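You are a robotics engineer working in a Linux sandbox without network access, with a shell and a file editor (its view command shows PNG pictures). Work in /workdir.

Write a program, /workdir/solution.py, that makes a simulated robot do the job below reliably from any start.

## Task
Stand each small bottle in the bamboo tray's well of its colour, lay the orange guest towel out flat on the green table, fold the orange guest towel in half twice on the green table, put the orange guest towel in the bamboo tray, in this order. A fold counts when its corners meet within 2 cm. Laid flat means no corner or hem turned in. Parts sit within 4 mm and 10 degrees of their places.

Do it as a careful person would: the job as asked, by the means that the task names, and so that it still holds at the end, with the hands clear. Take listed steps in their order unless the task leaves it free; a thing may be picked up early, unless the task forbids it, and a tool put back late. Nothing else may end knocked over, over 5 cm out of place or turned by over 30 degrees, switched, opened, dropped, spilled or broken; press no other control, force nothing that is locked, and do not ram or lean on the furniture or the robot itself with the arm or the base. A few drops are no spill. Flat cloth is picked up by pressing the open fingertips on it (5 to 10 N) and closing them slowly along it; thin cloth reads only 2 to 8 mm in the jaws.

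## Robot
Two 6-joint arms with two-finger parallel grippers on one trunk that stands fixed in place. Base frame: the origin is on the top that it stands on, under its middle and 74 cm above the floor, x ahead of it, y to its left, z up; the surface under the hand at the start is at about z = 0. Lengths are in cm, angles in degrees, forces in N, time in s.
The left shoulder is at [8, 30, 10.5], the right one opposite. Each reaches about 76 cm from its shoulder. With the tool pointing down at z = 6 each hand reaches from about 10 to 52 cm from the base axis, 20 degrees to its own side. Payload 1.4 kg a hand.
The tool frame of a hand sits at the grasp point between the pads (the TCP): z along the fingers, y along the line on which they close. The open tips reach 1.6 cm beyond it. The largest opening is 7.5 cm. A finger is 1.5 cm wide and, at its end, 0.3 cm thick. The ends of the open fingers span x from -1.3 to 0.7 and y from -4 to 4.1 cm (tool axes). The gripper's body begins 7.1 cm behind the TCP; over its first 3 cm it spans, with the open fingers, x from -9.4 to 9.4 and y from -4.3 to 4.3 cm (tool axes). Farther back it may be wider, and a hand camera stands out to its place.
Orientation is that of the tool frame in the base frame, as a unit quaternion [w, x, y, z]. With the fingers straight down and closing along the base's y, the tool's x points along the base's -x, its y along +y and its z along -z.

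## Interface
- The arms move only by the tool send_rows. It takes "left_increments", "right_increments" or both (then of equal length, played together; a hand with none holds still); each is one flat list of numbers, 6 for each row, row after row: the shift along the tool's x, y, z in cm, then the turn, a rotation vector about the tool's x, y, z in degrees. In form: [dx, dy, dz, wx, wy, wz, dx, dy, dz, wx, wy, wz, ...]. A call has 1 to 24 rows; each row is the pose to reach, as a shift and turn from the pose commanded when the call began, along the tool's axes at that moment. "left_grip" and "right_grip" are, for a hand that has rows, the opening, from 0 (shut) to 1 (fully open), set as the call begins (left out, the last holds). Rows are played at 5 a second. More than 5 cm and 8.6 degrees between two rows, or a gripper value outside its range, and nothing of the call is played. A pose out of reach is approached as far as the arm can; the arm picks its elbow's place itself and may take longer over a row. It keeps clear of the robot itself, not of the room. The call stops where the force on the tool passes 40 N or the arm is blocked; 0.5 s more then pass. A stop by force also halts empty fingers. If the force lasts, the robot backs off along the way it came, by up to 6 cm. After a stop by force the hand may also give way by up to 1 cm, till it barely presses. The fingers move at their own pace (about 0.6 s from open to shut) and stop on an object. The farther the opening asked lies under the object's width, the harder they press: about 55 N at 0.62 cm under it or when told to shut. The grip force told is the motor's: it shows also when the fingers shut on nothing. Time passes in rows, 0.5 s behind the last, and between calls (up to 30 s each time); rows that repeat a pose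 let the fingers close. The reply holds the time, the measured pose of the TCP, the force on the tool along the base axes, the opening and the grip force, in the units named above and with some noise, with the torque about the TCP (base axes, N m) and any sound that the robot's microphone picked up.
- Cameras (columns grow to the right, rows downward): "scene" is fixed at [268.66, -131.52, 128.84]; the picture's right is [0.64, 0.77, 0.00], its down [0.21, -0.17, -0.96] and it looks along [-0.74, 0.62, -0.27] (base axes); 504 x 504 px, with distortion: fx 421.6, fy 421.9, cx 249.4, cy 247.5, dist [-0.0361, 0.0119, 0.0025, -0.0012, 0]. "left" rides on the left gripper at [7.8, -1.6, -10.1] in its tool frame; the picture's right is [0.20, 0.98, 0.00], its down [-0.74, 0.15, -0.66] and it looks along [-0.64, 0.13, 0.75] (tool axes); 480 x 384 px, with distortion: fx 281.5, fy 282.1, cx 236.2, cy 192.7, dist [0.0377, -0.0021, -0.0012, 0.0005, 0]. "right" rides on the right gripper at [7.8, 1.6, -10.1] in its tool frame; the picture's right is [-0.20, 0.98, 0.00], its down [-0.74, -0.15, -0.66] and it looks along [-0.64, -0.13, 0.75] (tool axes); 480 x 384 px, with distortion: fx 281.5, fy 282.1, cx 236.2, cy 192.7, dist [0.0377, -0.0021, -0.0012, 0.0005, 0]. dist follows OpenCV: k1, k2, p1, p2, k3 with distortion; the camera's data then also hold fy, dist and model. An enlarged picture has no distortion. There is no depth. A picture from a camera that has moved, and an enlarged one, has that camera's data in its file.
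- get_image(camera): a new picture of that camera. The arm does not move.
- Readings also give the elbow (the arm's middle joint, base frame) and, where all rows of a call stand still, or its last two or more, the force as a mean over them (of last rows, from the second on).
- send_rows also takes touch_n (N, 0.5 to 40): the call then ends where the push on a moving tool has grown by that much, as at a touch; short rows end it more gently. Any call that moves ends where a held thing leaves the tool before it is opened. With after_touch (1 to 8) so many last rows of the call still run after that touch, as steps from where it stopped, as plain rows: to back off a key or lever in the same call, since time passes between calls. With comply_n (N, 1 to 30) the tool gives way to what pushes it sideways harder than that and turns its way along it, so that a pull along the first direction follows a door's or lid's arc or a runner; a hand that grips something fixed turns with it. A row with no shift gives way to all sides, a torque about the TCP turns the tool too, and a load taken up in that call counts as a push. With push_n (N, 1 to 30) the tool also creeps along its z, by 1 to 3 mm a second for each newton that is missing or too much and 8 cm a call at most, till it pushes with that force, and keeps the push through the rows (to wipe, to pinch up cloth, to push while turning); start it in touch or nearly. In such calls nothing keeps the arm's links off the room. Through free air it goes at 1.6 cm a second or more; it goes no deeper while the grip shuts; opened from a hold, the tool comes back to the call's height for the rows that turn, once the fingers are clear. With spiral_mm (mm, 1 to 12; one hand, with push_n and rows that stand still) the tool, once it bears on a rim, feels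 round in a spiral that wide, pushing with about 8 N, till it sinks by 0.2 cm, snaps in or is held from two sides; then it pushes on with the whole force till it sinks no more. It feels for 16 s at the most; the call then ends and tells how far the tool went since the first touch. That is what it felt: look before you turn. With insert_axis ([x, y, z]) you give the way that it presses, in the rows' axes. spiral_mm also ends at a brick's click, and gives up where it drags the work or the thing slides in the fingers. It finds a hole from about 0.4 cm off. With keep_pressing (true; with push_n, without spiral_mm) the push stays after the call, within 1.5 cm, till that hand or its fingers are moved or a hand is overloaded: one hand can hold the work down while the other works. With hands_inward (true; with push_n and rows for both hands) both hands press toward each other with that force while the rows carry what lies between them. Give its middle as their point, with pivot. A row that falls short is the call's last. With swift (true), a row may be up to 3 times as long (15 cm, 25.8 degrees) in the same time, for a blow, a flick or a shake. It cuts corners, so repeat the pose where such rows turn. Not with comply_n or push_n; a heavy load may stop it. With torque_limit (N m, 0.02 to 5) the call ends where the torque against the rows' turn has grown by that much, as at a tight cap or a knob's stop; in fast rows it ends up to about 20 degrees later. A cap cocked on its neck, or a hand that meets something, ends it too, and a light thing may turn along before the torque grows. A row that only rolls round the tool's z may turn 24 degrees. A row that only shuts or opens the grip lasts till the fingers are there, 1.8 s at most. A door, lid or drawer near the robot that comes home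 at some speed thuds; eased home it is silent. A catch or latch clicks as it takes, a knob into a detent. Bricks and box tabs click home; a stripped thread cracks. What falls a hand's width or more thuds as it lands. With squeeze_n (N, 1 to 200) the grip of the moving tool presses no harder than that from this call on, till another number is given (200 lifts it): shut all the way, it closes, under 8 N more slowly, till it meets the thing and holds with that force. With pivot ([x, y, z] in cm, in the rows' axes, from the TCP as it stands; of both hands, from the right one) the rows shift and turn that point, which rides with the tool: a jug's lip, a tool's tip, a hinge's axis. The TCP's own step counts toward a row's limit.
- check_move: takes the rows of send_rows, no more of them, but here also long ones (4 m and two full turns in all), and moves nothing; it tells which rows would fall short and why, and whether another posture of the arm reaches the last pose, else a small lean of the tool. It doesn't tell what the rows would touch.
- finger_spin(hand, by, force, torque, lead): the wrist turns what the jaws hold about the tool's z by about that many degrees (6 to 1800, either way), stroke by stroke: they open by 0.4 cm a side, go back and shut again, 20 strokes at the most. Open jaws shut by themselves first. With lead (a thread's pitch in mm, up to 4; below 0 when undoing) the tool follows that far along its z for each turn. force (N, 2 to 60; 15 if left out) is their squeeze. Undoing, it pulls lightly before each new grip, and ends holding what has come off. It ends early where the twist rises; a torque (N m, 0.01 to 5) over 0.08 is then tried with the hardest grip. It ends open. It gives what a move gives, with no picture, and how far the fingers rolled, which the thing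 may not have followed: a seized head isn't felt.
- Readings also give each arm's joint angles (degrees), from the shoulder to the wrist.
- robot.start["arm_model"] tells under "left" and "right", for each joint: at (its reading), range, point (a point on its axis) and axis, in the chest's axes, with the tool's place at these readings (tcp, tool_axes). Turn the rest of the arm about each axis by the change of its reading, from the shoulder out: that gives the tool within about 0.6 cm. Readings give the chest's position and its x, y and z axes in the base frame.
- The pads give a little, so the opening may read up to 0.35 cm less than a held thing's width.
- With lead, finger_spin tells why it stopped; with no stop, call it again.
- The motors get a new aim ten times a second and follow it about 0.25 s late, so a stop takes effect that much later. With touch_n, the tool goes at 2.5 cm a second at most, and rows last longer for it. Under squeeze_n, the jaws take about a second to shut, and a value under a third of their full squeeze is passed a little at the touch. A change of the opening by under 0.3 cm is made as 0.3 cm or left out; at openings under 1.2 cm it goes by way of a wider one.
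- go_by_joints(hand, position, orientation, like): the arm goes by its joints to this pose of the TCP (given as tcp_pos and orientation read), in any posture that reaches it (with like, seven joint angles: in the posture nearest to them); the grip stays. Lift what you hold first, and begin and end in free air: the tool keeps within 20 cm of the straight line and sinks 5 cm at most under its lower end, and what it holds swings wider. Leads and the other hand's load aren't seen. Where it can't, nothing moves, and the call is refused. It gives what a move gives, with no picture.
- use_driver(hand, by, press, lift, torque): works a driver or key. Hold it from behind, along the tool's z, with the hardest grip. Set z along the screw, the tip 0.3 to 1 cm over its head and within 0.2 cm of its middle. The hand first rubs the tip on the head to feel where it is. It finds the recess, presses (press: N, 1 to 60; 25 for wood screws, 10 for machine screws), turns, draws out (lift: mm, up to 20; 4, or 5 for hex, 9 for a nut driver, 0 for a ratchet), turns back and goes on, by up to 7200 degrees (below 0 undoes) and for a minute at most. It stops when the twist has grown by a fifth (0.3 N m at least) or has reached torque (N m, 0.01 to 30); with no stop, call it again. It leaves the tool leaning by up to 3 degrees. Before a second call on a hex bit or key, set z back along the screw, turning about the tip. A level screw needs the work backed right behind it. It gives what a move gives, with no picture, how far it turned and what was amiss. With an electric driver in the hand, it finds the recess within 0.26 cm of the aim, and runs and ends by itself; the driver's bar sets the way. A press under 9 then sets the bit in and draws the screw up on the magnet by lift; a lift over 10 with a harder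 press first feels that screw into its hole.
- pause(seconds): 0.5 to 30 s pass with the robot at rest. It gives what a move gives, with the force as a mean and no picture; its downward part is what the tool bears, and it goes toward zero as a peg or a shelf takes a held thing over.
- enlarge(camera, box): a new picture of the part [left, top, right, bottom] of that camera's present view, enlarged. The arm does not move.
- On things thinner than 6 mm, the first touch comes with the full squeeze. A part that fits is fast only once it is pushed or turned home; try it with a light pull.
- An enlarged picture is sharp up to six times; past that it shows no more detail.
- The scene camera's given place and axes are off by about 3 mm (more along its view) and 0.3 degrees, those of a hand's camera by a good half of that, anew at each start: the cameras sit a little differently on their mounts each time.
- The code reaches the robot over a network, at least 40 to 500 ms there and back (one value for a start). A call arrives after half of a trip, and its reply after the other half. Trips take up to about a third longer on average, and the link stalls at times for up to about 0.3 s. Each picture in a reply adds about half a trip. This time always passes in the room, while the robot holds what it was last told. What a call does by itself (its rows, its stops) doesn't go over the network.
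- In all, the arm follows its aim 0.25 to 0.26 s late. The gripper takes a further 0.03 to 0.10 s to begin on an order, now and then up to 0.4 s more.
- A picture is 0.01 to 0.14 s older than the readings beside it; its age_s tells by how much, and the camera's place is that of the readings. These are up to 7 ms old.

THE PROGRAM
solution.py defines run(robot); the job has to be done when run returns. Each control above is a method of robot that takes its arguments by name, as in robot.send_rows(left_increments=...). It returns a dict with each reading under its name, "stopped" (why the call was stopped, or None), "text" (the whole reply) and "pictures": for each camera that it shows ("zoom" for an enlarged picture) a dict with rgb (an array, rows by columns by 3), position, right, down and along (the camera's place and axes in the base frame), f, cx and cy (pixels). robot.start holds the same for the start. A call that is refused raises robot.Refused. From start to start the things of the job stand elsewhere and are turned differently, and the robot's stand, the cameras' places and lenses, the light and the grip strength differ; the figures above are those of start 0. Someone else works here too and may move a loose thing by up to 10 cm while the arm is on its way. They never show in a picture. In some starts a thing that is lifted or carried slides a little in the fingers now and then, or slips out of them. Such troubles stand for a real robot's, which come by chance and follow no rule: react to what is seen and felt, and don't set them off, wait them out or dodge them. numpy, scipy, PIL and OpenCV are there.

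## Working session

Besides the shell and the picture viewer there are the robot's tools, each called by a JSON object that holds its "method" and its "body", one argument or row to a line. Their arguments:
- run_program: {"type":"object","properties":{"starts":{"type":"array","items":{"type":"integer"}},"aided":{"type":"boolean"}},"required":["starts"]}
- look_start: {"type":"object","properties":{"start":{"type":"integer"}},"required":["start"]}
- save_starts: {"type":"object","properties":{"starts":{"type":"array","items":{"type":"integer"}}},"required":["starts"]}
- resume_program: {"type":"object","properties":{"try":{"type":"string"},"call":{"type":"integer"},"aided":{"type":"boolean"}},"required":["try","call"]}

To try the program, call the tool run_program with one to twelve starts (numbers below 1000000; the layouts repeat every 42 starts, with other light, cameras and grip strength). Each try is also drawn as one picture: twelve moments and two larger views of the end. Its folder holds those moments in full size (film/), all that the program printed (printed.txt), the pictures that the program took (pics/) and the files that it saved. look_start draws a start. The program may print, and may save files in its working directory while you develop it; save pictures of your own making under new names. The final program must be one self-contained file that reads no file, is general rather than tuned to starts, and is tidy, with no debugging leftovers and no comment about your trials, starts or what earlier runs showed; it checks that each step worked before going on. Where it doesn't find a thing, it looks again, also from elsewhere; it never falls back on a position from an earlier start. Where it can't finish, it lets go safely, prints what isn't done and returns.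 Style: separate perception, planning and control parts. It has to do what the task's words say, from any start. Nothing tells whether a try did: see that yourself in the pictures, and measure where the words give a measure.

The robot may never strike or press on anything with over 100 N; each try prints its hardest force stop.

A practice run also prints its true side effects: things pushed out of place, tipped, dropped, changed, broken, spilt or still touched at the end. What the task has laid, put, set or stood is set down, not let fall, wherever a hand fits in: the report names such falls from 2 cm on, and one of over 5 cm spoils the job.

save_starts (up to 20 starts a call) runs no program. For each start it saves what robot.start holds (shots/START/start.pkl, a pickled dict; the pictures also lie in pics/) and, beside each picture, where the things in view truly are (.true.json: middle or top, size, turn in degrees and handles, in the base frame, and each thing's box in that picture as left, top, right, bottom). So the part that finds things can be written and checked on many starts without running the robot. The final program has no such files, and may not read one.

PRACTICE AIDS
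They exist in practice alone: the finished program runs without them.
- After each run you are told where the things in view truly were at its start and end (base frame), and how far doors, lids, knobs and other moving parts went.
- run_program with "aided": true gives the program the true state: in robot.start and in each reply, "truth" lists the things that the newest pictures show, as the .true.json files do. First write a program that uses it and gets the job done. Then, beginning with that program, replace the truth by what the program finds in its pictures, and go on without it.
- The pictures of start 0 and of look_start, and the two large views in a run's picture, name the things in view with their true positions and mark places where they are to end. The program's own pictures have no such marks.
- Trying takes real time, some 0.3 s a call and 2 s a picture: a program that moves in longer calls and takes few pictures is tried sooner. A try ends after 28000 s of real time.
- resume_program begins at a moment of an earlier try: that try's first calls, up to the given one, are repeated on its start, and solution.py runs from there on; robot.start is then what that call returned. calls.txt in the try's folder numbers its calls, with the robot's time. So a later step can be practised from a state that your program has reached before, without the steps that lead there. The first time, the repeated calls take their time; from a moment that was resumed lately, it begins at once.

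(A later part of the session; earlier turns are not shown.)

```bash
cd /workdir && cat src/20_perception.py src/22_map.py
```

```text
# ======================================================================================
# Perception: pictures, bottles, wells and the calibration from them
# ======================================================================================

LOG_CHANNELS = np.array([[1 / 3, -0.5, 1.0], [1 / 3, 1.0, 0.0], [1 / 3, -0.5, -1.0]], np.float32)
TABLE_SHADE = np.array([-0.5, 0.185, 0.075])
COLOURS = {"yellow": (33, 68, 0.56), "green": (92, 150, 0.46), "blue": (200, 245, 0.38),
           "purple": (255, 305, 0.36), "pink": (310, 360, 0.18)}
SHADES = {**COLOURS, "table": (66, 150, 0.12, 0.4, 0.3), "towel": (4, 31, 0.45), "bamboo": (31, 52, 0.3),
          "label": (-1, 70, -1, 0.25, 0.55), "ground": (60, 170, 0.1, 0.7, 0.12)}
PICTURE_SIZE = np.array([480, 384])


def to_hsv(image):
    return cv2.cvtColor(image, cv2.COLOR_RGB2HSV).transpose(2, 0, 1)


def shade_mask(hsv, hue_low, hue_high, least_saturation, most_saturation=1.1, least_value=0.15):
    hue, saturation, value = hsv
    return ((hue > hue_low) & (hue < hue_high) & (saturation > least_saturation)
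            & (saturation < most_saturation) & (value > least_value))


class Camera:
    """A hand's camera; it keeps the white balance that it finds from the table's colour."""

    def __init__(self, arm, picture):
        self.arm = arm
        self.lens = np.array([[picture["f"], 0, picture["cx"]], [0, picture["fy"], picture["cy"]], [0, 0, 1.0]])
        self.distortion = np.array(picture["dist"], float)
        self.table = TABLE_SHADE

    def balanced(self, rgb):
        """The picture with its brightness, warmth and strength of colour set by the table's."""
        logs = np.log((rgb.astype(np.float32) + 3) / 258) @ LOG_CHANNELS
        light, green, warm = np.moveaxis(cv2.blur(logs, (5, 5)), -1, 0)
        table = (light > -1.2) & (green > 0.075) & (green < 0.33) & (np.abs(warm - TABLE_SHADE[2]) < 0.27)
        if table.mean() > 0.04:
            self.table = np.median(logs[table], axis=0)
        strength = np.clip(TABLE_SHADE[1] / self.table[1], 0.75, 1.8)
        logs = (logs - self.table) * [1, strength, strength] + TABLE_SHADE
        return np.exp(logs @ np.linalg.inv(LOG_CHANNELS)).astype(np.float32)

    def project(self, pose, points):
        local = (np.asarray(points, float) - pose[0]) @ pose[1]
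        x, y = np.moveaxis(local[..., :2] / np.maximum(local[..., 2:], 1e-3), -1, 0)
        k1, k2, p1, p2, k3 = self.distortion
        square = np.minimum(x * x + y * y, 2.0)
        radial = 1 + square * (k1 + square * (k2 + square * k3))
        bent = np.stack([x * radial + 2 * p1 * x * y + p2 * (square + 2 * x * x),
                         y * radial + 2 * p2 * x * y + p1 * (square + 2 * y * y)], -1)
        bent[(local[..., 2] < 1) | (square >= 2.0)] = 9.0
        return bent * np.diag(self.lens)[:2] + self.lens[:2, 2]


class View:
    """One picture; its pose follows the arm's calibration as that improves. `lit` leaves out the black fingers."""

    def __init__(self, camera, picture):
        self.camera = camera
        self.joints = camera.arm.picture_joints(picture)
        self.image = camera.balanced(picture["rgb"])
        self.hsv = to_hsv(cv2.GaussianBlur(self.image, (0, 0), 0.7))
        self.lit = 1 - cv2.dilate(opened(self.hsv[2] < np.where(self.hsv[1] < 0.35, 0.46, 0.3), 4).astype(np.float32), round_kernel(3))

    @property
    def pose(self):
        return self.camera.arm.camera(self.joints)

    def mask(self, shade):
        """The pixels of a shade. Bamboo in shadow is nearly orange, but darker and yellower than the towel."""
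        mask = shade_mask(self.hsv, *SHADES[shade])
        if shade in ("yellow", "bamboo"):
            mask &= (self.hsv[0] + 45 * self.hsv[1] > 74) == (shade == "yellow")
        if shade == "towel" and mask.any():
            hue, _, value = np.median(self.hsv[:, mask & (self.hsv[2] >= np.median(self.hsv[2][mask]))], axis=1)
            mask &= (self.hsv[0] < hue + 5) | (self.hsv[2] > 0.8 * value)
        return mask * (self.lit if shade in ("towel", "ground", "bamboo") else np.float32(1))

    def project(self, points):
        return self.camera.project(self.pose, points)

    def on_plane(self, pixels, z):
        place, axes = self.pose
        flat = cv2.undistortPoints(np.array(pixels, float).reshape(-1, 1, 2), self.camera.lens, self.camera.distortion)
        rays = np.column_stack([flat[:, 0], np.ones(len(flat))]) @ axes.T
        points = place + rays * (z - place[2]) / np.minimum(rays[:, 2:], -1e-3)
        return points.reshape(np.shape(pixels)[:-1] + (3,))

    def sample(self, layer, points):
        """The layer's values where these points appear; zero outside the picture."""
        pixels = self.project(points).astype(np.float32)
        rows = pixels.reshape(len(pixels), -1, 2)
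        return cv2.remap(layer, rows[..., 0], rows[..., 1], cv2.INTER_LINEAR).reshape(pixels.shape[:-1] + layer.shape[2:])

    def patches(self, shade, z, least_pixels=12):
        """Where the patches of a shade lie on a level plane, within the arms' reach."""
        joined = cv2.dilate(self.mask(shade).astype(np.uint8), np.ones((5, 5), np.uint8))
        count, labels, _, centres = cv2.connectedComponentsWithStats(joined)
        sizes = np.bincount(labels.ravel(), self.mask(shade).ravel(), count)
        places = [self.on_plane(centres[i], z) for i in np.argsort(-sizes)[:4] if sizes[i] >= least_pixels]
        return [place for place in places if 0 < place[0] < 70 and abs(place[1]) < 75]


def plane_grid(centre, reach, step, z):
    ticks = np.arange(-reach, reach + step / 2, step)
    return at_height(np.stack(np.meshgrid(centre[0] + ticks, centre[1] + ticks, indexing="ij"), -1), z)


def disc_kernel(inner, outer, step):
    ticks = np.arange(-round(outer / step), round(outer / step) + 1) * step
    radii = np.hypot(*np.meshgrid(ticks, ticks))
    kernel = ((radii >= inner) & (radii <= outer)).astype(np.float32)
    return kernel / kernel.sum()


def fit_circle(view, centre, radius, usable=None, rays=48):
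    """Moves a level circle onto the edge near it; gives its centre and the share of it that fits."""
    spokes = at_height(direction(np.arange(rays) * 360 / rays), 0)
    model = np.column_stack([spokes[:, :2], np.ones(rays)])
    growth, index = 0.0, np.arange(rays)
    for reach in (0.3, 0.24, 0.22):
        ticks = np.linspace(-reach, reach, 25)
        profile = view.sample(view.image, centre + spokes[:, None] * (radius + growth + ticks)[:, None])
        slope = norm(ndimage.gaussian_filter1d(profile, 1.5, axis=1, order=1))
        peak = slope[:, 1:-1].argmax(axis=1) + 1
        before, top, after = (slope[index, peak + k] for k in (-1, 0, 1))
        between = np.clip(0.5 * (before - after) / np.minimum(before - 2 * top + after, -1e-9), -1, 1)
        misses = ticks[peak] + between * (ticks[1] - ticks[0])
        valid = (top >= before) & (top >= after) & (profile.max(axis=2).min(axis=1) > 0.02)
        if usable is not None:
            valid &= usable(centre, spokes)
        change = np.zeros(3)
        for tolerance in (reach, 0.12, 0.06, 0.05):
            weights = valid * np.minimum(top / (np.median(top) + 1e-9), 1) / (1 + ((misses - model @ change) / tolerance) ** 2)
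            change = np.linalg.solve(model.T @ (model * weights[:, None]) + np.diag([0.01, 0.01, 2.0]),
                                     model.T @ (weights * misses) - [0, 0, 2.0 * growth])
        centre, growth = centre + [change[0], change[1], 0], growth + change[2]
    return centre, np.mean(valid & (np.abs(misses - model @ change) < 0.07))


def find_cap(view, colour, z, near=None, reach=6.0):
    """The centre of the cap of a standing bottle, whose top is at this height, or None."""
    mask = view.mask(colour)
    brightness = mask * view.hsv[2]
    spokes = at_height(direction(np.arange(0, 360, 15)), 0)
    found = []
    for centre in view.patches(colour, z, 40) if near is None else [near]:
        grid = plane_grid(centre, reach, 0.1, z)
        places = grid[cv2.filter2D(view.sample(mask, grid), -1, disc_kernel(0, 0.9, 0.1)) > 0.93][:30000]
        if len(places):
            inner, outer = (view.sample(brightness, places[:, None] + spokes * (CAP_RADIUS + by)) for by in (-0.17, 0.17))
            away = spokes[:, :2] @ ((places - view.pose[0])[:, :2] / (view.pose[0][2] - z)).T
            clear_behind = 1 - (view.sample(mask, places[:, None] + spokes * 1.5) * np.clip(away.T * 4 - 0.8, 0, 1)).mean(axis=1) * 4
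            scores = np.clip((inner - outer) / inner.mean(axis=1)[:, None] / 0.15, -1, 1).mean(axis=1) + clear_behind + inner.mean(axis=1)
            found.append((scores.max(), places[scores.argmax()]))
    if not found:
        return None
    centre, share = fit_circle(view, max(found, key=lambda entry: entry[0])[1], CAP_RADIUS)
    rim = view.sample(view.hsv[2], centre + spokes * (CAP_RADIUS + 0.4))
    return centre if share > 0.6 and rim.min() > 0 else None


def find_well(view, colour, near=None, reach=4.0, least_share=0.7):
    """The centre of the mouth of the well with a ring of this colour, or None."""
    mask = view.mask(colour)
    found = []
    for centre in view.patches(colour, TRAY_TOP) if near is None else [near]:
        grid = plane_grid(centre, reach + RING_RADIUS, 0.1, TRAY_TOP)
        seen = view.sample(mask, grid)
        scores = (cv2.filter2D(seen, -1, disc_kernel(WELL_RADIUS + 0.1, RING_RADIUS - 0.1, 0.1), borderType=0)
                  - cv2.filter2D(seen, -1, disc_kernel(0, WELL_RADIUS - 0.2, 0.1), borderType=0))
        found.append((scores.max(), grid.reshape(-1, 3)[scores.argmax()]))
    score, centre = max(found, key=lambda entry: entry[0], default=(0, None))
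    if score < 0.35:
        return None

    def open_rim(centre, spokes):
        return ((view.sample(mask, centre + spokes * (WELL_RADIUS + 0.25)) > 0.2)
                & (view.sample(mask, centre + spokes * (WELL_RADIUS - 0.3)) < 0.5))

    centre, share = fit_circle(view, centre, WELL_RADIUS, open_rim)
    return centre if share > least_share else None


def cap_height(view, colour, held):
    """How far up a held bottle's axis its cap ends, by its far rim, its colour and its label; None if they don't fit."""
    arm = view.camera.arm
    near = unit(arm.camera_place - held.axis * (arm.camera_place @ held.axis))
    spokes = direction(np.arange(-40, 41, 10)) @ [near, np.cross(held.axis, near)]
    heights = BOTTLE_HEIGHT + np.arange(-2.5, 0.8, 0.04)
    place, axes = arm.pose(view.joints)

    def arcs(layer, below, radius):
        return view.sample(layer, place + (held.point(heights - below)[:, None] + radius * spokes) @ axes.T)

    logs, mask = np.log(view.image + 0.03), view.mask(colour)
    rim = np.minimum(norm(arcs(logs, 0, 0.15 - CAP_RADIUS) - arcs(logs, 0, -0.15 - CAP_RADIUS)), 1)
    head = np.mean([arcs(mask, below, CAP_RADIUS) for below in (0.5, 1.2)] + [arcs(mask, below, BOTTLE_RADIUS) for below in (2.2, 2.9)], axis=0)
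    scores = (rim + head - arcs(mask, 3.9, BOTTLE_RADIUS) / 2).mean(axis=1)
    return np.median(heights[scores > scores.max() - 0.05]) if scores.max() > 1.3 else None


def triangulate(origins, targets):
    """The point nearest to the lines of sight, and its distance from each."""
    rays = unit(targets - origins)
    squash = np.eye(3) - rays[:, :, None] * rays[:, None]
    point = np.linalg.lstsq(squash.sum(axis=0), np.einsum("nij,nj->i", squash, origins), rcond=None)[0]
    return point, norm(np.einsum("nij,nj->ni", squash, point - origins))


def find_standing_bottle(views, colour, near):
    """The bottle near a place, if several views agree on a cap at the height of one that stands."""
    cap, reach = at_height(near, BOTTLE_HEIGHT + GREY_TRAY_FLOOR), 10.0
    for _ in range(2):
        seen = [(view.pose[0], find_cap(view, colour, cap[2], cap, reach)) for view in views]
        seen = np.array([pair for pair in seen if pair[1] is not None])
        if len(seen) < 2:
            return None
        cap, misses = triangulate(seen[:, 0], seen[:, 1])
        while misses.max() > 0.35 and len(seen) > 2:
            seen = np.delete(seen, misses.argmax(), axis=0)
            cap, misses = triangulate(seen[:, 0], seen[:, 1])
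        levels = np.array([0.0, GREY_TRAY_FLOOR, TRAY_FLOOR, TRAY_TOP]) + BOTTLE_HEIGHT
        level = levels[np.abs(levels - cap[2]).argmin()]
        if misses.max() > 0.35 or abs(level - cap[2]) > 1.0:
            return None
        cap, reach = at_height(cap, level), 2.5
    return bottle_under(cap)


def find_lying_bottle(views, colour, near):
    """The bottle near a place, matched by its coloured head and its label as they look from above."""
    step, height = 0.2, BOTTLE_RADIUS + 0.5
    grid = plane_grid(near, 12, step, height)
    heads, labels = (np.mean([view.sample(view.mask(shade), grid) for view in views], axis=0) for shade in (colour, "label"))
    offsets = plane_grid((0, 0), 5, step, 0)[..., :2]
    found = []
    for yaw in range(0, 360, 4):
        length, side = offsets @ direction(yaw) + BOTTLE_HEIGHT / 2, np.abs(offsets @ across(direction(yaw)))
        within = side < np.where(length > 6.2, CAP_RADIUS, BOTTLE_RADIUS)
        foot, label, head = (within & (length > low) & (length < high)
                             for low, high in itertools.pairwise((0, LABEL_FOOT, LABEL_TOP, BOTTLE_HEIGHT)))
        kernel = np.where(head, 1.0, np.where(foot, 0.2, -0.5)) / head.sum()
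        scores = cv2.filter2D(heads, -1, kernel, borderType=0) + cv2.filter2D(labels, -1, 0.4 * label / label.sum(), borderType=0)
        axis = at_height(direction(yaw), 0)
        found.append((scores.max(), Bottle(grid.reshape(-1, 3)[scores.argmax()] - axis * BOTTLE_HEIGHT / 2, axis)))
    score, bottle = max(found, key=lambda entry: entry[0])
    return bottle if score > 0.55 else None


@dataclass
class Sighting:
    view: View
    name: tuple
    pixel: np.ndarray
    height: float

    def place(self):
        return self.view.on_plane(self.pixel, self.height)


def sight_landmarks(view):
    """The wells and the caps of the bottles in the grey tray that this view shows."""
    places = {}
    for colour in COLOURS:
        places["well", colour] = find_well(view, colour)
        places["cap", colour] = find_cap(view, colour, GREY_TRAY_FLOOR + BOTTLE_HEIGHT)
    return [Sighting(view, name, view.project(place), place[2]) for name, place in places.items() if place is not None]


def agreed_places(sightings):
    """For each landmark, the place that lies nearest to all its sightings."""
    places = {}
    for name in {sighting.name for sighting in sightings}:
        seen = np.array([sighting.place() for sighting in sightings if sighting.name == name])
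        places[name] = seen[np.minimum(norm(seen[:, None] - seen), 8).sum(axis=1).argmin()]
    return places


def calibrate(arms, sightings):
    """Fits joint offsets, camera mounts and landmarks; gives the landmarks and each miss in pixels."""
    guess = agreed_places(sightings)
    names = sorted(guess)
    which = np.array([names.index(sighting.name) for sighting in sightings])
    heights = np.array([guess[name][2] for name in names])
    unknowns = len(ERROR_SPREAD) * len(arms)
    groups = []
    for arm in arms:
        own = [i for i, sighting in enumerate(sightings) if sighting.view.camera.arm is arm]
        if own:
            groups.append((sightings[own[0]].view.camera, own, np.array([sightings[i].view.joints for i in own])))
    pixels = np.array([sighting.pixel for sighting in sightings])

    def landmarks(values):
        return at_height(values[unknowns:].reshape(-1, 2), heights)

    def misses(values):
        for arm, errors in zip(arms, values[:unknowns].reshape(len(arms), -1)):
            arm.set_errors(errors)
        shown = np.zeros_like(pixels)
        for camera, own, joints in groups:
            place, axes = camera.arm.camera(joints)
            shown[own] = camera.project((place[:, None], axes), landmarks(values)[which[own], None])[:, 0]
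        return shown - pixels

    values = np.concatenate([arm.errors for arm in arms] + [guess[name][:2] for name in names])
    for tolerance in (40.0, 15.0, 5.0, 2.0, 1.2, 1.2):
        weights = 0.8 / max(tolerance / 4, 1) / np.sqrt(1 + (norm(misses(values)) / tolerance) ** 2)
        values = least_squares(lambda tried: np.concatenate([(misses(tried) * weights[:, None]).ravel(),
                                                             tried[:unknowns]]), values, max_nfev=8).x
    return dict(zip(names, landmarks(values))), norm(misses(values))


MAP_STEP, MAP_ORIGIN = 0.5, np.array([-6.0, -84.0])
MAP_CELLS = at_height(MAP_ORIGIN + np.moveaxis(np.indices((150, 345)), 0, -1) * MAP_STEP, 0)


def round_kernel(radius):
    return cv2.getStructuringElement(cv2.MORPH_ELLIPSE, (2 * radius + 1, 2 * radius + 1))


def closed(mask, radius):
    return cv2.morphologyEx(mask.astype(np.uint8), cv2.MORPH_CLOSE, round_kernel(radius)) > 0


def opened(mask, radius):
    return cv2.morphologyEx(mask.astype(np.uint8), cv2.MORPH_OPEN, round_kernel(radius)) > 0


def largest_part(mask):
    labels, count = ndimage.label(mask)
    return labels == 1 + np.bincount(labels.ravel())[1:].argmax() if count else mask


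def distance_from(mask, step=MAP_STEP):
    """A function that gives the level distance of points from the marked cells; negative inside."""
    field = np.full(mask.shape, 99.0)
    if mask.any():
        field = (ndimage.distance_transform_edt(~mask) - ndimage.distance_transform_edt(mask) + mask - 0.5) * step

    def lookup(points):
        cells = (np.asarray(points)[..., :2] - MAP_ORIGIN) / step
        return ndimage.map_coordinates(field, cells.reshape(-1, 2).T, order=1, mode="nearest").reshape(cells.shape[:-1])

    return lookup


class TableMap:
    """The table from above: what is bare, what the towel covers and where other things stand."""

    def __init__(self, views):
        bare, seen = np.zeros((2,) + MAP_CELLS.shape[:2], bool)
        towel, bamboo = np.zeros((2,) + bare.shape)
        for view in views:
            rays = view.pose[0] - MAP_CELLS
            steep = rays[..., 2] / norm(rays) > 0.45
            bare |= steep & (view.sample(view.mask("table"), MAP_CELLS) > 0.9)
            seen |= steep & (view.sample(view.lit, MAP_CELLS) > 0.9)
            towel += steep * view.sample(view.mask("towel"), MAP_CELLS)
            bamboo += steep * view.sample(view.mask("bamboo"), MAP_CELLS)
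        self.towel = largest_part(opened((towel > 0.5 + bamboo) & ~bare, 2))
        free = closed(opened(closed(bare | self.towel, 2), 4), 2)
        top = np.zeros(free.shape, np.uint8)
        cv2.fillConvexPoly(top, cv2.convexHull(cv2.findNonZero(free.astype(np.uint8))), 1)
        self.room = distance_from(~free)
        self.inside = distance_from(top == 0)
        self.clutter = Block(TRAY_TOP, distance_from(opened((top > 0) & ~free, 2)))
        self.heap = Block(7.0, distance_from(self.towel))
        self.unseen = MAP_CELLS[(top > 0) & ~free & ~seen]


class Tray:
    """The bamboo tray, placed by its row of wells; `along` points from the wells to the bed."""

    def __init__(self, wells, views):
        self.wells = dict(wells)
        places = np.array(list(wells.values()))[:, :2]
        middle = places.mean(axis=0)
        sides = np.outer([1, -1], across(np.linalg.svd(places - middle)[2][0]))
        probes = at_height(middle + sides[:, None] * np.arange(5, 25)[:, None], TRAY_FLOOR)
        self.along = sides[sum(view.sample(view.mask("bamboo"), probes).sum(axis=1) for view in views).argmax()]
        self.centre = middle + WELL_ROW_OFFSET * self.along
        self.bed = self.centre + BED_OFFSET * self.along
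        self.block = Block(TRAY_TOP, self.side_distance)
        self.walls = Block(TRAY_TOP, lambda points: np.maximum(self.side_distance(points), -self.bed_distance(points)))

    def side_distance(self, points):
        return Site(self.centre, heading(self.along)).box_distance(points, (TRAY_LENGTH, TRAY_WIDTH))

    def bed_distance(self, points):
        return Site(self.bed, heading(self.along)).box_distance(points, BED_SIZE)


def looks_bare(view, spot):
    points = plane_grid(spot, 2.5, 0.5, 0)
    return view.sample(view.mask("towel") + view.mask("bamboo") / 5, points).mean() < 0.08


def fit_plane_move(pairs):
    """The turn and shift on which most (before, after) pairs of points agree, as a function, or None."""
    def fitted(before, after):
        before, after = before @ [1, 1j], after @ [1, 1j]
        twist = np.exp(1j * np.angle(np.sum((after - after.mean()) * np.conj(before - before.mean()))))

        def move(points):
            moved = (points[..., :2] @ [1, 1j] - before.mean()) * twist + after.mean()
            return np.stack([moved.real, moved.imag], -1)

        return move

    votes = [norm(fitted(*np.stack(two, 1))(pairs[:, 0]) - pairs[:, 1]) < 0.5
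             for two in itertools.combinations(pairs, 2) if norm(two[0][0] - two[1][0]) > 6]
    agreed = pairs[max(votes, key=np.sum, default=np.zeros(len(pairs), bool))]
    return fitted(agreed[:, 0], agreed[:, 1]) if len(agreed) > 3 else None
```

```bash
cd /workdir && cat src/24_outline.py src/30_planning.py src/40_control.py src/45_skills.py
```

```text
FINE_STEP = 0.2
FINE_CELLS = MAP_ORIGIN + np.moveaxis(np.indices((375, 841)), 0, -1) * FINE_STEP


@dataclass
class Corner:
    """A corner of the outline: its edges' directions, how far they run straight, and how unlike the cloth's own it is."""
    tip: np.ndarray
    edges: np.ndarray
    runs: np.ndarray
    doubt: float


@dataclass
class Sheet(Site):
    """A rectangle of cloth: its size along and across its heading, and its corners by (end, side), each 1 or -1."""
    size: np.ndarray
    corners: dict
    raggedness: float = 0.0

    def edges(self, key):
        """The directions in which the edges run off from a corner."""
        return -np.array(key)[:, None] * direction(self.yaw + np.array([0, 90]))

    def measures(self, length, width, neatness):
        """Is it a neat rectangle of this size?"""
        tips = np.reshape(list(self.corners.values()), (2, 2, 2))
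        errors = np.concatenate([norm(tips[0] - tips[1]) - length, norm(tips[:, 0] - tips[:, 1]) - width])
        return np.abs(errors).max() < neatness + 0.6 and self.raggedness < neatness


def ideal_sheet(centre, yaw, size):
    corners = {key: Site(centre, yaw).point(*np.multiply(key, size) / 2)[:2] for key in itertools.product((1, -1), repeat=2)}
    return Sheet(centre, yaw, np.array(size), corners)


def fit_line(points):
    """A point on the line, its direction from the first point to the last, and the points' scatter."""
    middle = points.mean(axis=0)
    _, spreads, axes = np.linalg.svd(points - middle, full_matrices=False)
    return middle, axes[0] * np.sign(axes[0] @ (points[-1] - points[0])), spreads[1] / np.sqrt(len(points))


def straight_run(points):
    """How far a line of points stays near its chord."""
    offsets = points - points[0]
    for end in range(len(points) - 1, 0, -2):
        if np.abs(offsets[:end] @ across(unit(offsets[end]))).max() < 0.5 + end * FINE_STEP / 40:
            return norm(offsets[end])
    return 0.0


class Outline:
    """The towel's shape from above: what some view shows as cloth and none as the table or the tray."""

    def __init__(self, views, table, layers=1):
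        self.views, self.layers = views, layers
        levels = [at_height(FINE_CELLS, TOWEL_THICKNESS * (layer - 0.5)) for layer in {1, min(layers, 2)}]
        cloth = np.max([view.sample(view.mask("towel"), levels[0]) for view in views], axis=0) > 0.5
        ground = np.max([view.sample(view.mask("ground") + view.mask("bamboo"), cells) for view in views for cells in levels], axis=0) > 0.5
        self.mask = ndimage.binary_fill_holes(largest_part(opened(cloth & ~ground & (table.inside(FINE_CELLS) > -3), 1)))
        self.area = self.mask.sum() * FINE_STEP ** 2
        if self.area < 40:
            raise Setback("the towel is not to be seen")
        self.outside = distance_from(self.mask, FINE_STEP)
        foreign = np.max([view.sample(view.lit - view.mask("towel"), levels[0]) for view in views], axis=0) > 0.9
        self.from_ground = distance_from(ground | foreign & ~self.mask & (table.room(FINE_CELLS) < 1), FINE_STEP)
        border = max(cv2.findContours(self.mask.astype(np.uint8), cv2.RETR_EXTERNAL, cv2.CHAIN_APPROX_NONE)[0], key=len)
        border = ndimage.gaussian_filter1d(MAP_ORIGIN + border[:, 0, ::-1] * FINE_STEP, 1.0, axis=0, mode="wrap")
        self.border = evenly_spaced(border, int(norm(np.diff(border, axis=0)).sum() / FINE_STEP))
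        self.is_hidden = self.from_ground(self.border) > 0.8
        self.corners = sorted(self.find_corners(), key=lambda corner: corner.doubt)

    def find_corners(self, span=15):
        before, after = np.roll(self.border, span, axis=0), np.roll(self.border, -span, axis=0)
        pointedness = (unit(before - self.border) * unit(after - self.border)).sum(axis=1)
        peaks = pointedness == ndimage.maximum_filter1d(pointedness, span + 2, mode="wrap")
        for index in np.flatnonzero(peaks & (pointedness > -0.72) & (self.outside((before + after) / 2) < 0)):
            sides = [self.border[(index + sign * np.arange(260)) % len(self.border)] for sign in (-1, 1)]
            middles, edges, scatters = map(np.array, zip(*(fit_line(side[4:22]) for side in sides)))
            apex = middles[0] + edges[0] * np.linalg.lstsq(edges.T, middles[1] - middles[0], rcond=None)[0][0]
            bluntness = norm(apex - self.border[index])
            unseen = np.mean([self.from_ground(side[:22]) > 0.7 for side in sides])
            doubt = abs(np.degrees(np.arcsin(edges[0] @ edges[1]))) / 12 + max(bluntness - 0.3, 0) / 0.3 + scatters.sum() / 0.15 + 4 * unseen
            yield Corner(apex if bluntness < 0.7 else self.border[index], edges, np.array([straight_run(side) for side in sides]), doubt)

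    def crossing(self, tip, edges):
        """Where the straight parts of two edges meet near a tip, which itself may be curled up or hidden."""
        for band in (3.0, 1.2):
            local, offsets = (self.border[~self.is_hidden] - tip) @ edges.T, []
            for run, off in (local.T, local.T[::-1]):
                near = (run > 2.5) & (run < 12) & (np.abs(off) < band)
                if near.sum() > 25:
                    offsets.append(theilslopes(off[near], run[near], method="joint")[1])
                else:
                    near = (run > 1.5) & (run < 20) & (np.abs(off) < band)
                    offsets.append(np.median(off[near]) if near.sum() > 5 else 0.0)
            tip = tip + offsets[::-1] @ edges
        return tip

    def sheet(self, yaw):
        """The rectangle that fits the outline, headed within 45 degrees of a yaw."""
        centre, _, tilt = cv2.minAreaRect(self.border.astype(np.float32))
        frame = Site(np.array(centre), yaw + wrap(4 * (tilt - yaw)) / 4)
        box = ideal_sheet(frame.centre, frame.yaw, np.ptp(frame.local(self.border), axis=0))
        corners = {key: self.crossing(tip, box.edges(key)) for key, tip in box.corners.items()}
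        tips = np.array(list(corners.values()))
        along, sideways = np.transpose(list(corners)) @ tips / 2
        polygon = tips[[0, 1, 3, 2, 0]]
        sticking_out = max(-cv2.pointPolygonTest(polygon.astype(np.float32), point, True) for point in self.border[::3].tolist())
        missing = -self.from_ground(np.vstack([tips, evenly_spaced(polygon, 200)])).min()
        return Sheet(tips.mean(axis=0), heading(along - across(sideways)), norm(np.array([along, sideways])), corners, max(sticking_out, missing))

    def setback(self, sheet, key, height):
        """How far inside the sheet's side the top layer's edge runs, by the step in brightness there: at a corner, and per cm from it."""
        back, inward = sheet.edges(key)
        depths, slopes, runs = np.ix_(np.arange(0.0, 5.0, 0.1), np.arange(-0.2, 0.11, 0.02), np.arange(2.0, 11.0, 0.25))
        points = sheet.corners[key] + runs[..., None] * back + (depths + slopes * runs)[..., None] * inward
        points = at_height(points + np.multiply.outer([0.25, -0.25], inward)[:, None, None, None], height)
        steps = counts = 0
        for view in self.views:
            on_cloth = view.sample(cv2.erode(view.mask("towel"), round_kernel(1)), points).min(axis=0) > 0.9
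            inner, outer = view.sample(np.log(view.image.mean(axis=2) + 0.03), points)
            steps, counts = steps + (np.clip(inner - outer, -0.4, 0.4) * on_cloth).sum(axis=-1), counts + on_cloth.sum(axis=-1)
        scores = steps / np.maximum(counts, 15)
        peaks = np.argwhere((scores == ndimage.maximum_filter(scores, (9, 99))) & (scores > 0.09))
        return (depths.flat[peaks[-1, 0]], slopes.flat[peaks[-1, 1]]) if len(peaks) else (0.0, 0.0)

    def border_near(self, point):
        distances = norm(self.border - point[:2])
        return self.border[distances < distances.min() + 4.0][::2]

    def shift_to(self, later, point, guess, reach):
        """How far the border round a point has moved in a later outline."""
        shifts = plane_grid(guess, reach, FINE_STEP / 2, 0).reshape(-1, 3)[:, :2]
        moved = shifts[:, None] + self.border_near(point)
        misfits = np.minimum(np.abs(later.outside(moved)) + np.maximum(later.from_ground(moved) - 0.8, 0), 1).mean(axis=1)
        best = (misfits + 0.15 * norm(shifts - guess) / reach).argmin()
        if not misfits[best] < 0.55:
            raise Setback("the towel is not where it was")
        return shifts[best]

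# ======================================================================================
# Planning: where to look from and how to get there
# ======================================================================================

TRAVEL_FLOOR, TRAVEL_GAP, HOVER = 9.0, 2.0, 13.0
PARKED = np.array([0.0, -5.0, 95.0, 80.0, 0.0, 0.0])
LOADED_SHOULDER = -25.0
JOINT_COST = np.array([1.5, 1.5, 1.2, 1.0, 1.0, 0.7])


def nearest_hand(place):
    return "left" if place[1] > 0 else "right"


def parked(hand):
    return PARKED + [25 * SIDE[hand], 0, 0, 0, 0, 0]


def joint_distance(first, second):
    return norm((first - second) * JOINT_COST)


def plan_travel(start, goal, clearance, random):
    """A joint path that keeps clear; near its ends the gap may be as small as it is there."""
    ends = np.array([start, goal])
    end_gaps = clearance(ends)

    def is_clear(joints):
        needed = np.minimum((end_gaps - 0.3 + 0.03 * joint_distance(joints[:, None], ends)).min(axis=1), TRAVEL_GAP)
        return clearance(joints) >= needed

    share = random.uniform(size=(400, 2, 1))
    nodes = start + share[:, 0] * (goal - start)
    nodes[:, 1:4] += share[:, 1] * (PARKED - nodes)[:, 1:4]
    nodes = np.clip(nodes + random.normal(size=(400, 6)) * np.linspace(2, 40, 400)[:, None], JOINT_LOW + 3, JOINT_HIGH - 3)
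    nodes = np.vstack([ends, nodes[is_clear(nodes)][::2]])
    costs = joint_distance(nodes[:, None], nodes) + 5
    for _ in range(1500):
        previous = dijkstra(costs, indices=1, return_predecessors=True)[1]
        if previous[0] < 0:
            break
        route = [0]
        while route[-1] != 1:
            route.append(previous[route[-1]])
        legs = [np.linspace(nodes[a], nodes[b], 3 + int(costs[a, b] / 4)) for a, b in zip(route, route[1:])]
        blocked = [(a, b) for a, b, leg in zip(route, route[1:], legs) if not is_clear(leg).all()]
        if not blocked:
            return np.vstack(legs)
        for a, b in blocked:
            costs[a, b] = costs[b, a] = np.inf
    raise Setback("no clear way for the arm")


def view_candidates(arm, targets, distances, steepness, clearance, random, count=30000):
    """Postures that aim the camera at the targets from above, at least `steepness` degrees steep."""
    targets = np.atleast_2d(targets)
    low, high = random.uniform(size=(2, count, 1)) ** 2 * 0.5
    aims = targets.mean(axis=0) + (low + high) * (targets[random.integers(len(targets), size=count)] - targets.mean(axis=0))
    slants = np.degrees(np.arccos(random.uniform(np.sin(np.radians(steepness)), 1, count)))
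    sight = turn(2, random.uniform(0, 360, count)) @ turn(1, 180 - slants) @ turn(2, random.uniform(0, 360, count))
    places = aims - sight[..., 2] * random.uniform(*distances, (count, 1))
    cameras = sight @ turn(1, random.uniform(-25, 25, count)) @ turn(0, random.uniform(-26, 12, count))
    axes = cameras @ arm.camera_axes.T
    joints = arm.solve(places - axes @ arm.camera_place, axes)
    joints = joints[(arm.joint_margin(joints) > 5) & (joints[:, 1] > LOADED_SHOULDER)][:2500]
    return joints[clearance(joints) > TRAVEL_GAP][:900]


def visibility(camera, joints, targets, opening=FULL_OPENING, hiding=None):
    """For each posture and target: is it inside the picture, with no finger or sphere before it?"""
    arm = camera.arm
    places, axes = arm.camera(joints)
    pixels = camera.project((places[:, None], axes), targets)
    shown = ((pixels > 14) & (pixels < [PICTURE_SIZE[0] - 14, 285])).all(axis=-1)
    spheres = arm.spheres(joints, opening)[2][:, :10]
    if hiding is not None:
        spheres = np.concatenate([spheres, np.broadcast_to(hiding, (len(joints),) + hiding.shape)], axis=1)
    rays, centres = targets - places[:, None], spheres[..., :3] - places[:, None]
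    along = unit(rays) @ np.swapaxes(centres, 1, 2)
    hidden = (norm(centres)[:, None] ** 2 - along ** 2 < (spheres[:, None, :, 3] + 0.25) ** 2) & (along > 0)
    return shown & ~(hidden & (along < norm(rays)[..., None])).any(axis=-1)


def sharpness(arm, joints, targets):
    """For each posture and target, how finely the table shows there; 1 is straight down from 30 cm."""
    rays = arm.camera(joints)[0][:, None] - targets
    return 30 * rays[..., 2] / norm(rays) ** 2


def diverse(joints, count, start):
    """Postures that differ from each other as much as possible, in a short order."""
    chosen = [int(joint_distance(joints, start).argmin())]
    while len(chosen) < min(count, len(joints)):
        chosen.append(int(norm((joints[:, None] - joints[chosen]) / joints.std(axis=0)).min(axis=1).argmax()))
    tour = [chosen.pop(0)]
    while chosen:
        tour.append(chosen.pop(int(joint_distance(joints[chosen], joints[tour[-1]]).argmin())))
    return joints[tour]

# ======================================================================================
# Control: paths played as rows, touching, gripping
# ======================================================================================

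ROW_TURN, ROWS_PER_CALL = 7.2, 24
FAST, SLOW = 4.0, 1.5


class Motion:
    """Drives the arms in true poses, through their calibrated models."""

    def __init__(self, robot):
        self.robot = robot
        self.readings = robot.start
        self.arms = {hand: Arm(hand, robot.start) for hand in HANDS}

    def joints(self, hand):
        return self.arms[hand].read_joints(*tool_reading(self.readings, hand))

    def pose(self, hand):
        return self.arms[hand].pose(self.joints(hand))

    def width(self, hand):
        return self.readings[hand + "_width"]

    def force(self, hand):
        return np.array(self.readings.get(hand + "_mean force") or self.readings[hand + "_wrist_force"])

    def play(self, rows, grips=None, **options):
        """Plays up to 24 rows of joints a hand, from where the hands are; False if it was stopped."""
        for hand, joints in rows.items():
            origin, frame = tool_reading(self.readings, hand)
            places, axes = self.arms[hand].read_pose(joints)
            steps = np.hstack([(places - origin) @ frame, to_rotvec(frame.T @ axes)])
            options[hand + "_increments"] = steps.ravel().tolist()
        for hand, opening in (grips or {}).items():
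            options[hand + "_grip"] = float(np.clip(opening / FULL_OPENING, 0, 1))
        try:
            self.readings = self.robot.send_rows(**options)
        except self.robot.Refused as refusal:
            raise Setback(f"a move was refused: {refusal}") from None
        return not self.readings["stopped"]

    def follow(self, paths, pace=FAST, grips=None, **options):
        """Follows finely sampled joint paths together, at `pace` cm a row at most."""
        paths = {hand: resampled(path, 6 * len(path)) for hand, path in paths.items()}
        efforts = []
        for hand, path in paths.items():
            places, axes = self.arms[hand].read_pose(path)
            turns = norm(to_rotvec(np.swapaxes(axes[:-1], -1, -2) @ axes[1:]))
            efforts.append(np.maximum(norm(np.diff(places, axis=0)) / pace, turns / ROW_TURN))
        progress = np.concatenate([[0], np.cumsum(np.max(efforts, axis=0) + 1e-9)])
        reached = 0.0
        while reached < progress[-1]:
            last = self.call_end(paths, progress, reached)
            count = int(np.ceil(last - reached)) + 2
            speeds = np.minimum(np.minimum(np.arange(1, count + 1), np.arange(count, 0, -1)), 3)
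            marks = reached + np.cumsum([0, *speeds]) / speeds.sum() * (last - reached)
            rows = {}
            for hand, path in paths.items():
                joints = np.column_stack([np.interp(marks, progress, joint) for joint in path.T])
                rows[hand] = (joints + np.linspace(1, 0, count + 1)[:, None] ** 2 * (self.joints(hand) - joints[0]))[1:]
            if not self.play(rows, grips, **options):
                return False
            if any(norm(self.pose(hand)[0] - self.arms[hand].pose(joints[-1])[0]) > 3.5 for hand, joints in rows.items()):
                got = marks[1 + sum(joint_distance(joints, self.joints(hand)) for hand, joints in rows.items()).argmin()]
                if not reached + 1 < got < last:
                    return False
                last = got
            reached = last
        return True

    def call_end(self, paths, progress, reached):
        """How far along the paths one call may go. The robot keeps each arm clear of where the other stood as it began."""
        end, then = progress[-1], np.searchsorted(progress, reached)
        if len(paths) == 2:
            first, second = (self.arms[hand].all_spheres(path[then:], self.width(hand)) for hand, path in paths.items())
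            gaps = np.minimum(sphere_gap(first, second[0]), sphere_gap(first[0], second))
            tight = (gaps < np.minimum(1.5, sphere_gap(first, second) - 0.7)) & (progress[then:] > reached + 0.5)
            end = min(progress[then:][tight], default=end)
        calls = 1 + int((end - reached) / (ROWS_PER_CALL - 2))
        return end if calls == 1 else reached + (end - reached) / calls

    def line(self, hand, waypoints):
        """The joint path straight through (place, axes) waypoints; axes of None are kept."""
        place, axes = self.pose(hand)
        share = np.linspace(0, 1, 25)[1:, None]
        places, frames = [place[None]], [axes[None]]
        for goal, goal_axes in waypoints:
            goal_axes = axes if goal_axes is None else goal_axes
            places.append(place + share * (goal - place))
            frames.append(axes @ from_rotvec(share * to_rotvec(axes.T @ goal_axes)))
            place, axes = goal, goal_axes
        return self.arms[hand].reach(np.concatenate(places), np.concatenate(frames))

    def glide(self, waypoints, pace=FAST, grips=None, **options):
        return self.follow({hand: self.line(hand, way) for hand, way in waypoints.items()}, pace, grips, **options)

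    def shift(self, shifts, pace=SLOW, grips=None, **options):
        return self.glide({hand: [(self.pose(hand)[0] + by, None)] for hand, by in shifts.items()},
                          pace, grips, **options)

    def hold_still(self, hands, rows=3, grips=None, **options):
        return self.play({hand: np.tile(self.joints(hand), (rows, 1)) for hand in hands}, grips, **options)

    def set_jaws(self, grips, rows=3, **options):
        return self.hold_still(grips, rows, grips, **options)

    def settle(self, hand, place, axes, within=0.07):
        """Creeps up on a pose until the readings agree with it or something resists; gives the miss."""
        for _ in range(4):
            if norm(self.pose(hand)[0] - place) < within or norm(self.force(hand)) > 7:
                break
            self.glide({hand: [(place, axes)]}, SLOW)
        return norm(self.pose(hand)[0] - place)


class Skills(Motion):
    """Moves that need a plan: travelling, looking, reaching down."""

    def __init__(self, robot):
        super().__init__(robot)
        self.cameras = {hand: Camera(self.arms[hand], robot.start["pictures"][hand]) for hand in HANDS}
        self.random = np.random.default_rng(0)

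    def body(self, hand):
        return self.arms[hand].all_spheres(self.joints(hand), self.width(hand))

    def gap(self, hand, joints):
        """How far an arm in these postures stays from the other one."""
        return sphere_gap(self.arms[hand].all_spheres(joints), self.body(OTHER[hand])).min()

    def clearance(self, hand, floor=TRAVEL_FLOOR, **more):
        neighbour = self.body(OTHER[hand])
        return lambda joints: self.arms[hand].clearance(joints, neighbour=neighbour, floor=floor, **more)

    def rise(self, hand, height=HOVER):
        place = self.pose(hand)[0]
        if place[2] < height - 1:
            self.glide({hand: [(at_height(place, height), None)]})

    def travel(self, hand, goal, opening=None):
        """Takes an empty hand over everything on the table to a posture."""
        self.rise(hand)
        path = plan_travel(self.joints(hand), goal, self.clearance(hand), self.random)
        moved = self.follow({hand: path}, grips=None if opening is None else {hand: opening})
        if not moved or joint_distance(self.joints(hand), goal) > 15:
            raise Setback(f"the {hand} arm was stopped on its way")

    def park(self, hand):
        """Draws an arm back to its own side."""
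        try:
            self.travel(hand, parked(hand), FULL_OPENING)
        except Setback:
            self.unfold(hand)
            self.travel(hand, parked(hand), FULL_OPENING)

    def withdraw(self):
        """Parks both arms: first one that can rise freely, and of two such the one that is nearer to its own side."""
        def urgency(hand):
            place = self.pose(hand)[0]
            return min(self.gap(hand, self.line(hand, [(at_height(place, max(place[2], HOVER)), None)])[-12:]), 2), SIDE[hand] * place[1]

        for hand in sorted(HANDS, key=urgency, reverse=True):
            self.park(hand)

    def unfold(self, hand):
        """Frees an arm that has come too close to the robot: up, and away from its shoulder."""
        arm, joints = self.arms[hand], self.joints(hand)
        tries = joints + self.random.normal(size=(300, 6)) * 12
        tries = tries[(arm.joint_margin(tries) > 2) & (arm.pose(tries)[0][:, 2] > self.pose(hand)[0][2])]
        gaps = self.clearance(hand, 0.0)(np.linspace(joints, tries, 5)[1:]).sum(axis=0)
        if len(tries):
            self.follow({hand: np.linspace(joints, tries[gaps.argmax()], 12)}, SLOW)

    def snap(self, hand):
        return View(self.cameras[hand], self.robot.get_image(camera=hand)["pictures"][hand])

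    def view_from(self, hand, joints):
        self.travel(hand, joints, FULL_OPENING)
        self.hold_still([hand], 1)
        return self.snap(hand)

    def viewpoints(self, hand, targets, distances, steepness):
        """Postures to look from, with what each shows of the targets and how finely."""
        arm = self.arms[hand]
        joints = view_candidates(arm, targets, distances, steepness, self.clearance(hand), self.random)
        shown = visibility(self.cameras[hand], joints, targets, hiding=self.body(OTHER[hand]))
        return joints, shown, sharpness(arm, joints, targets)
```

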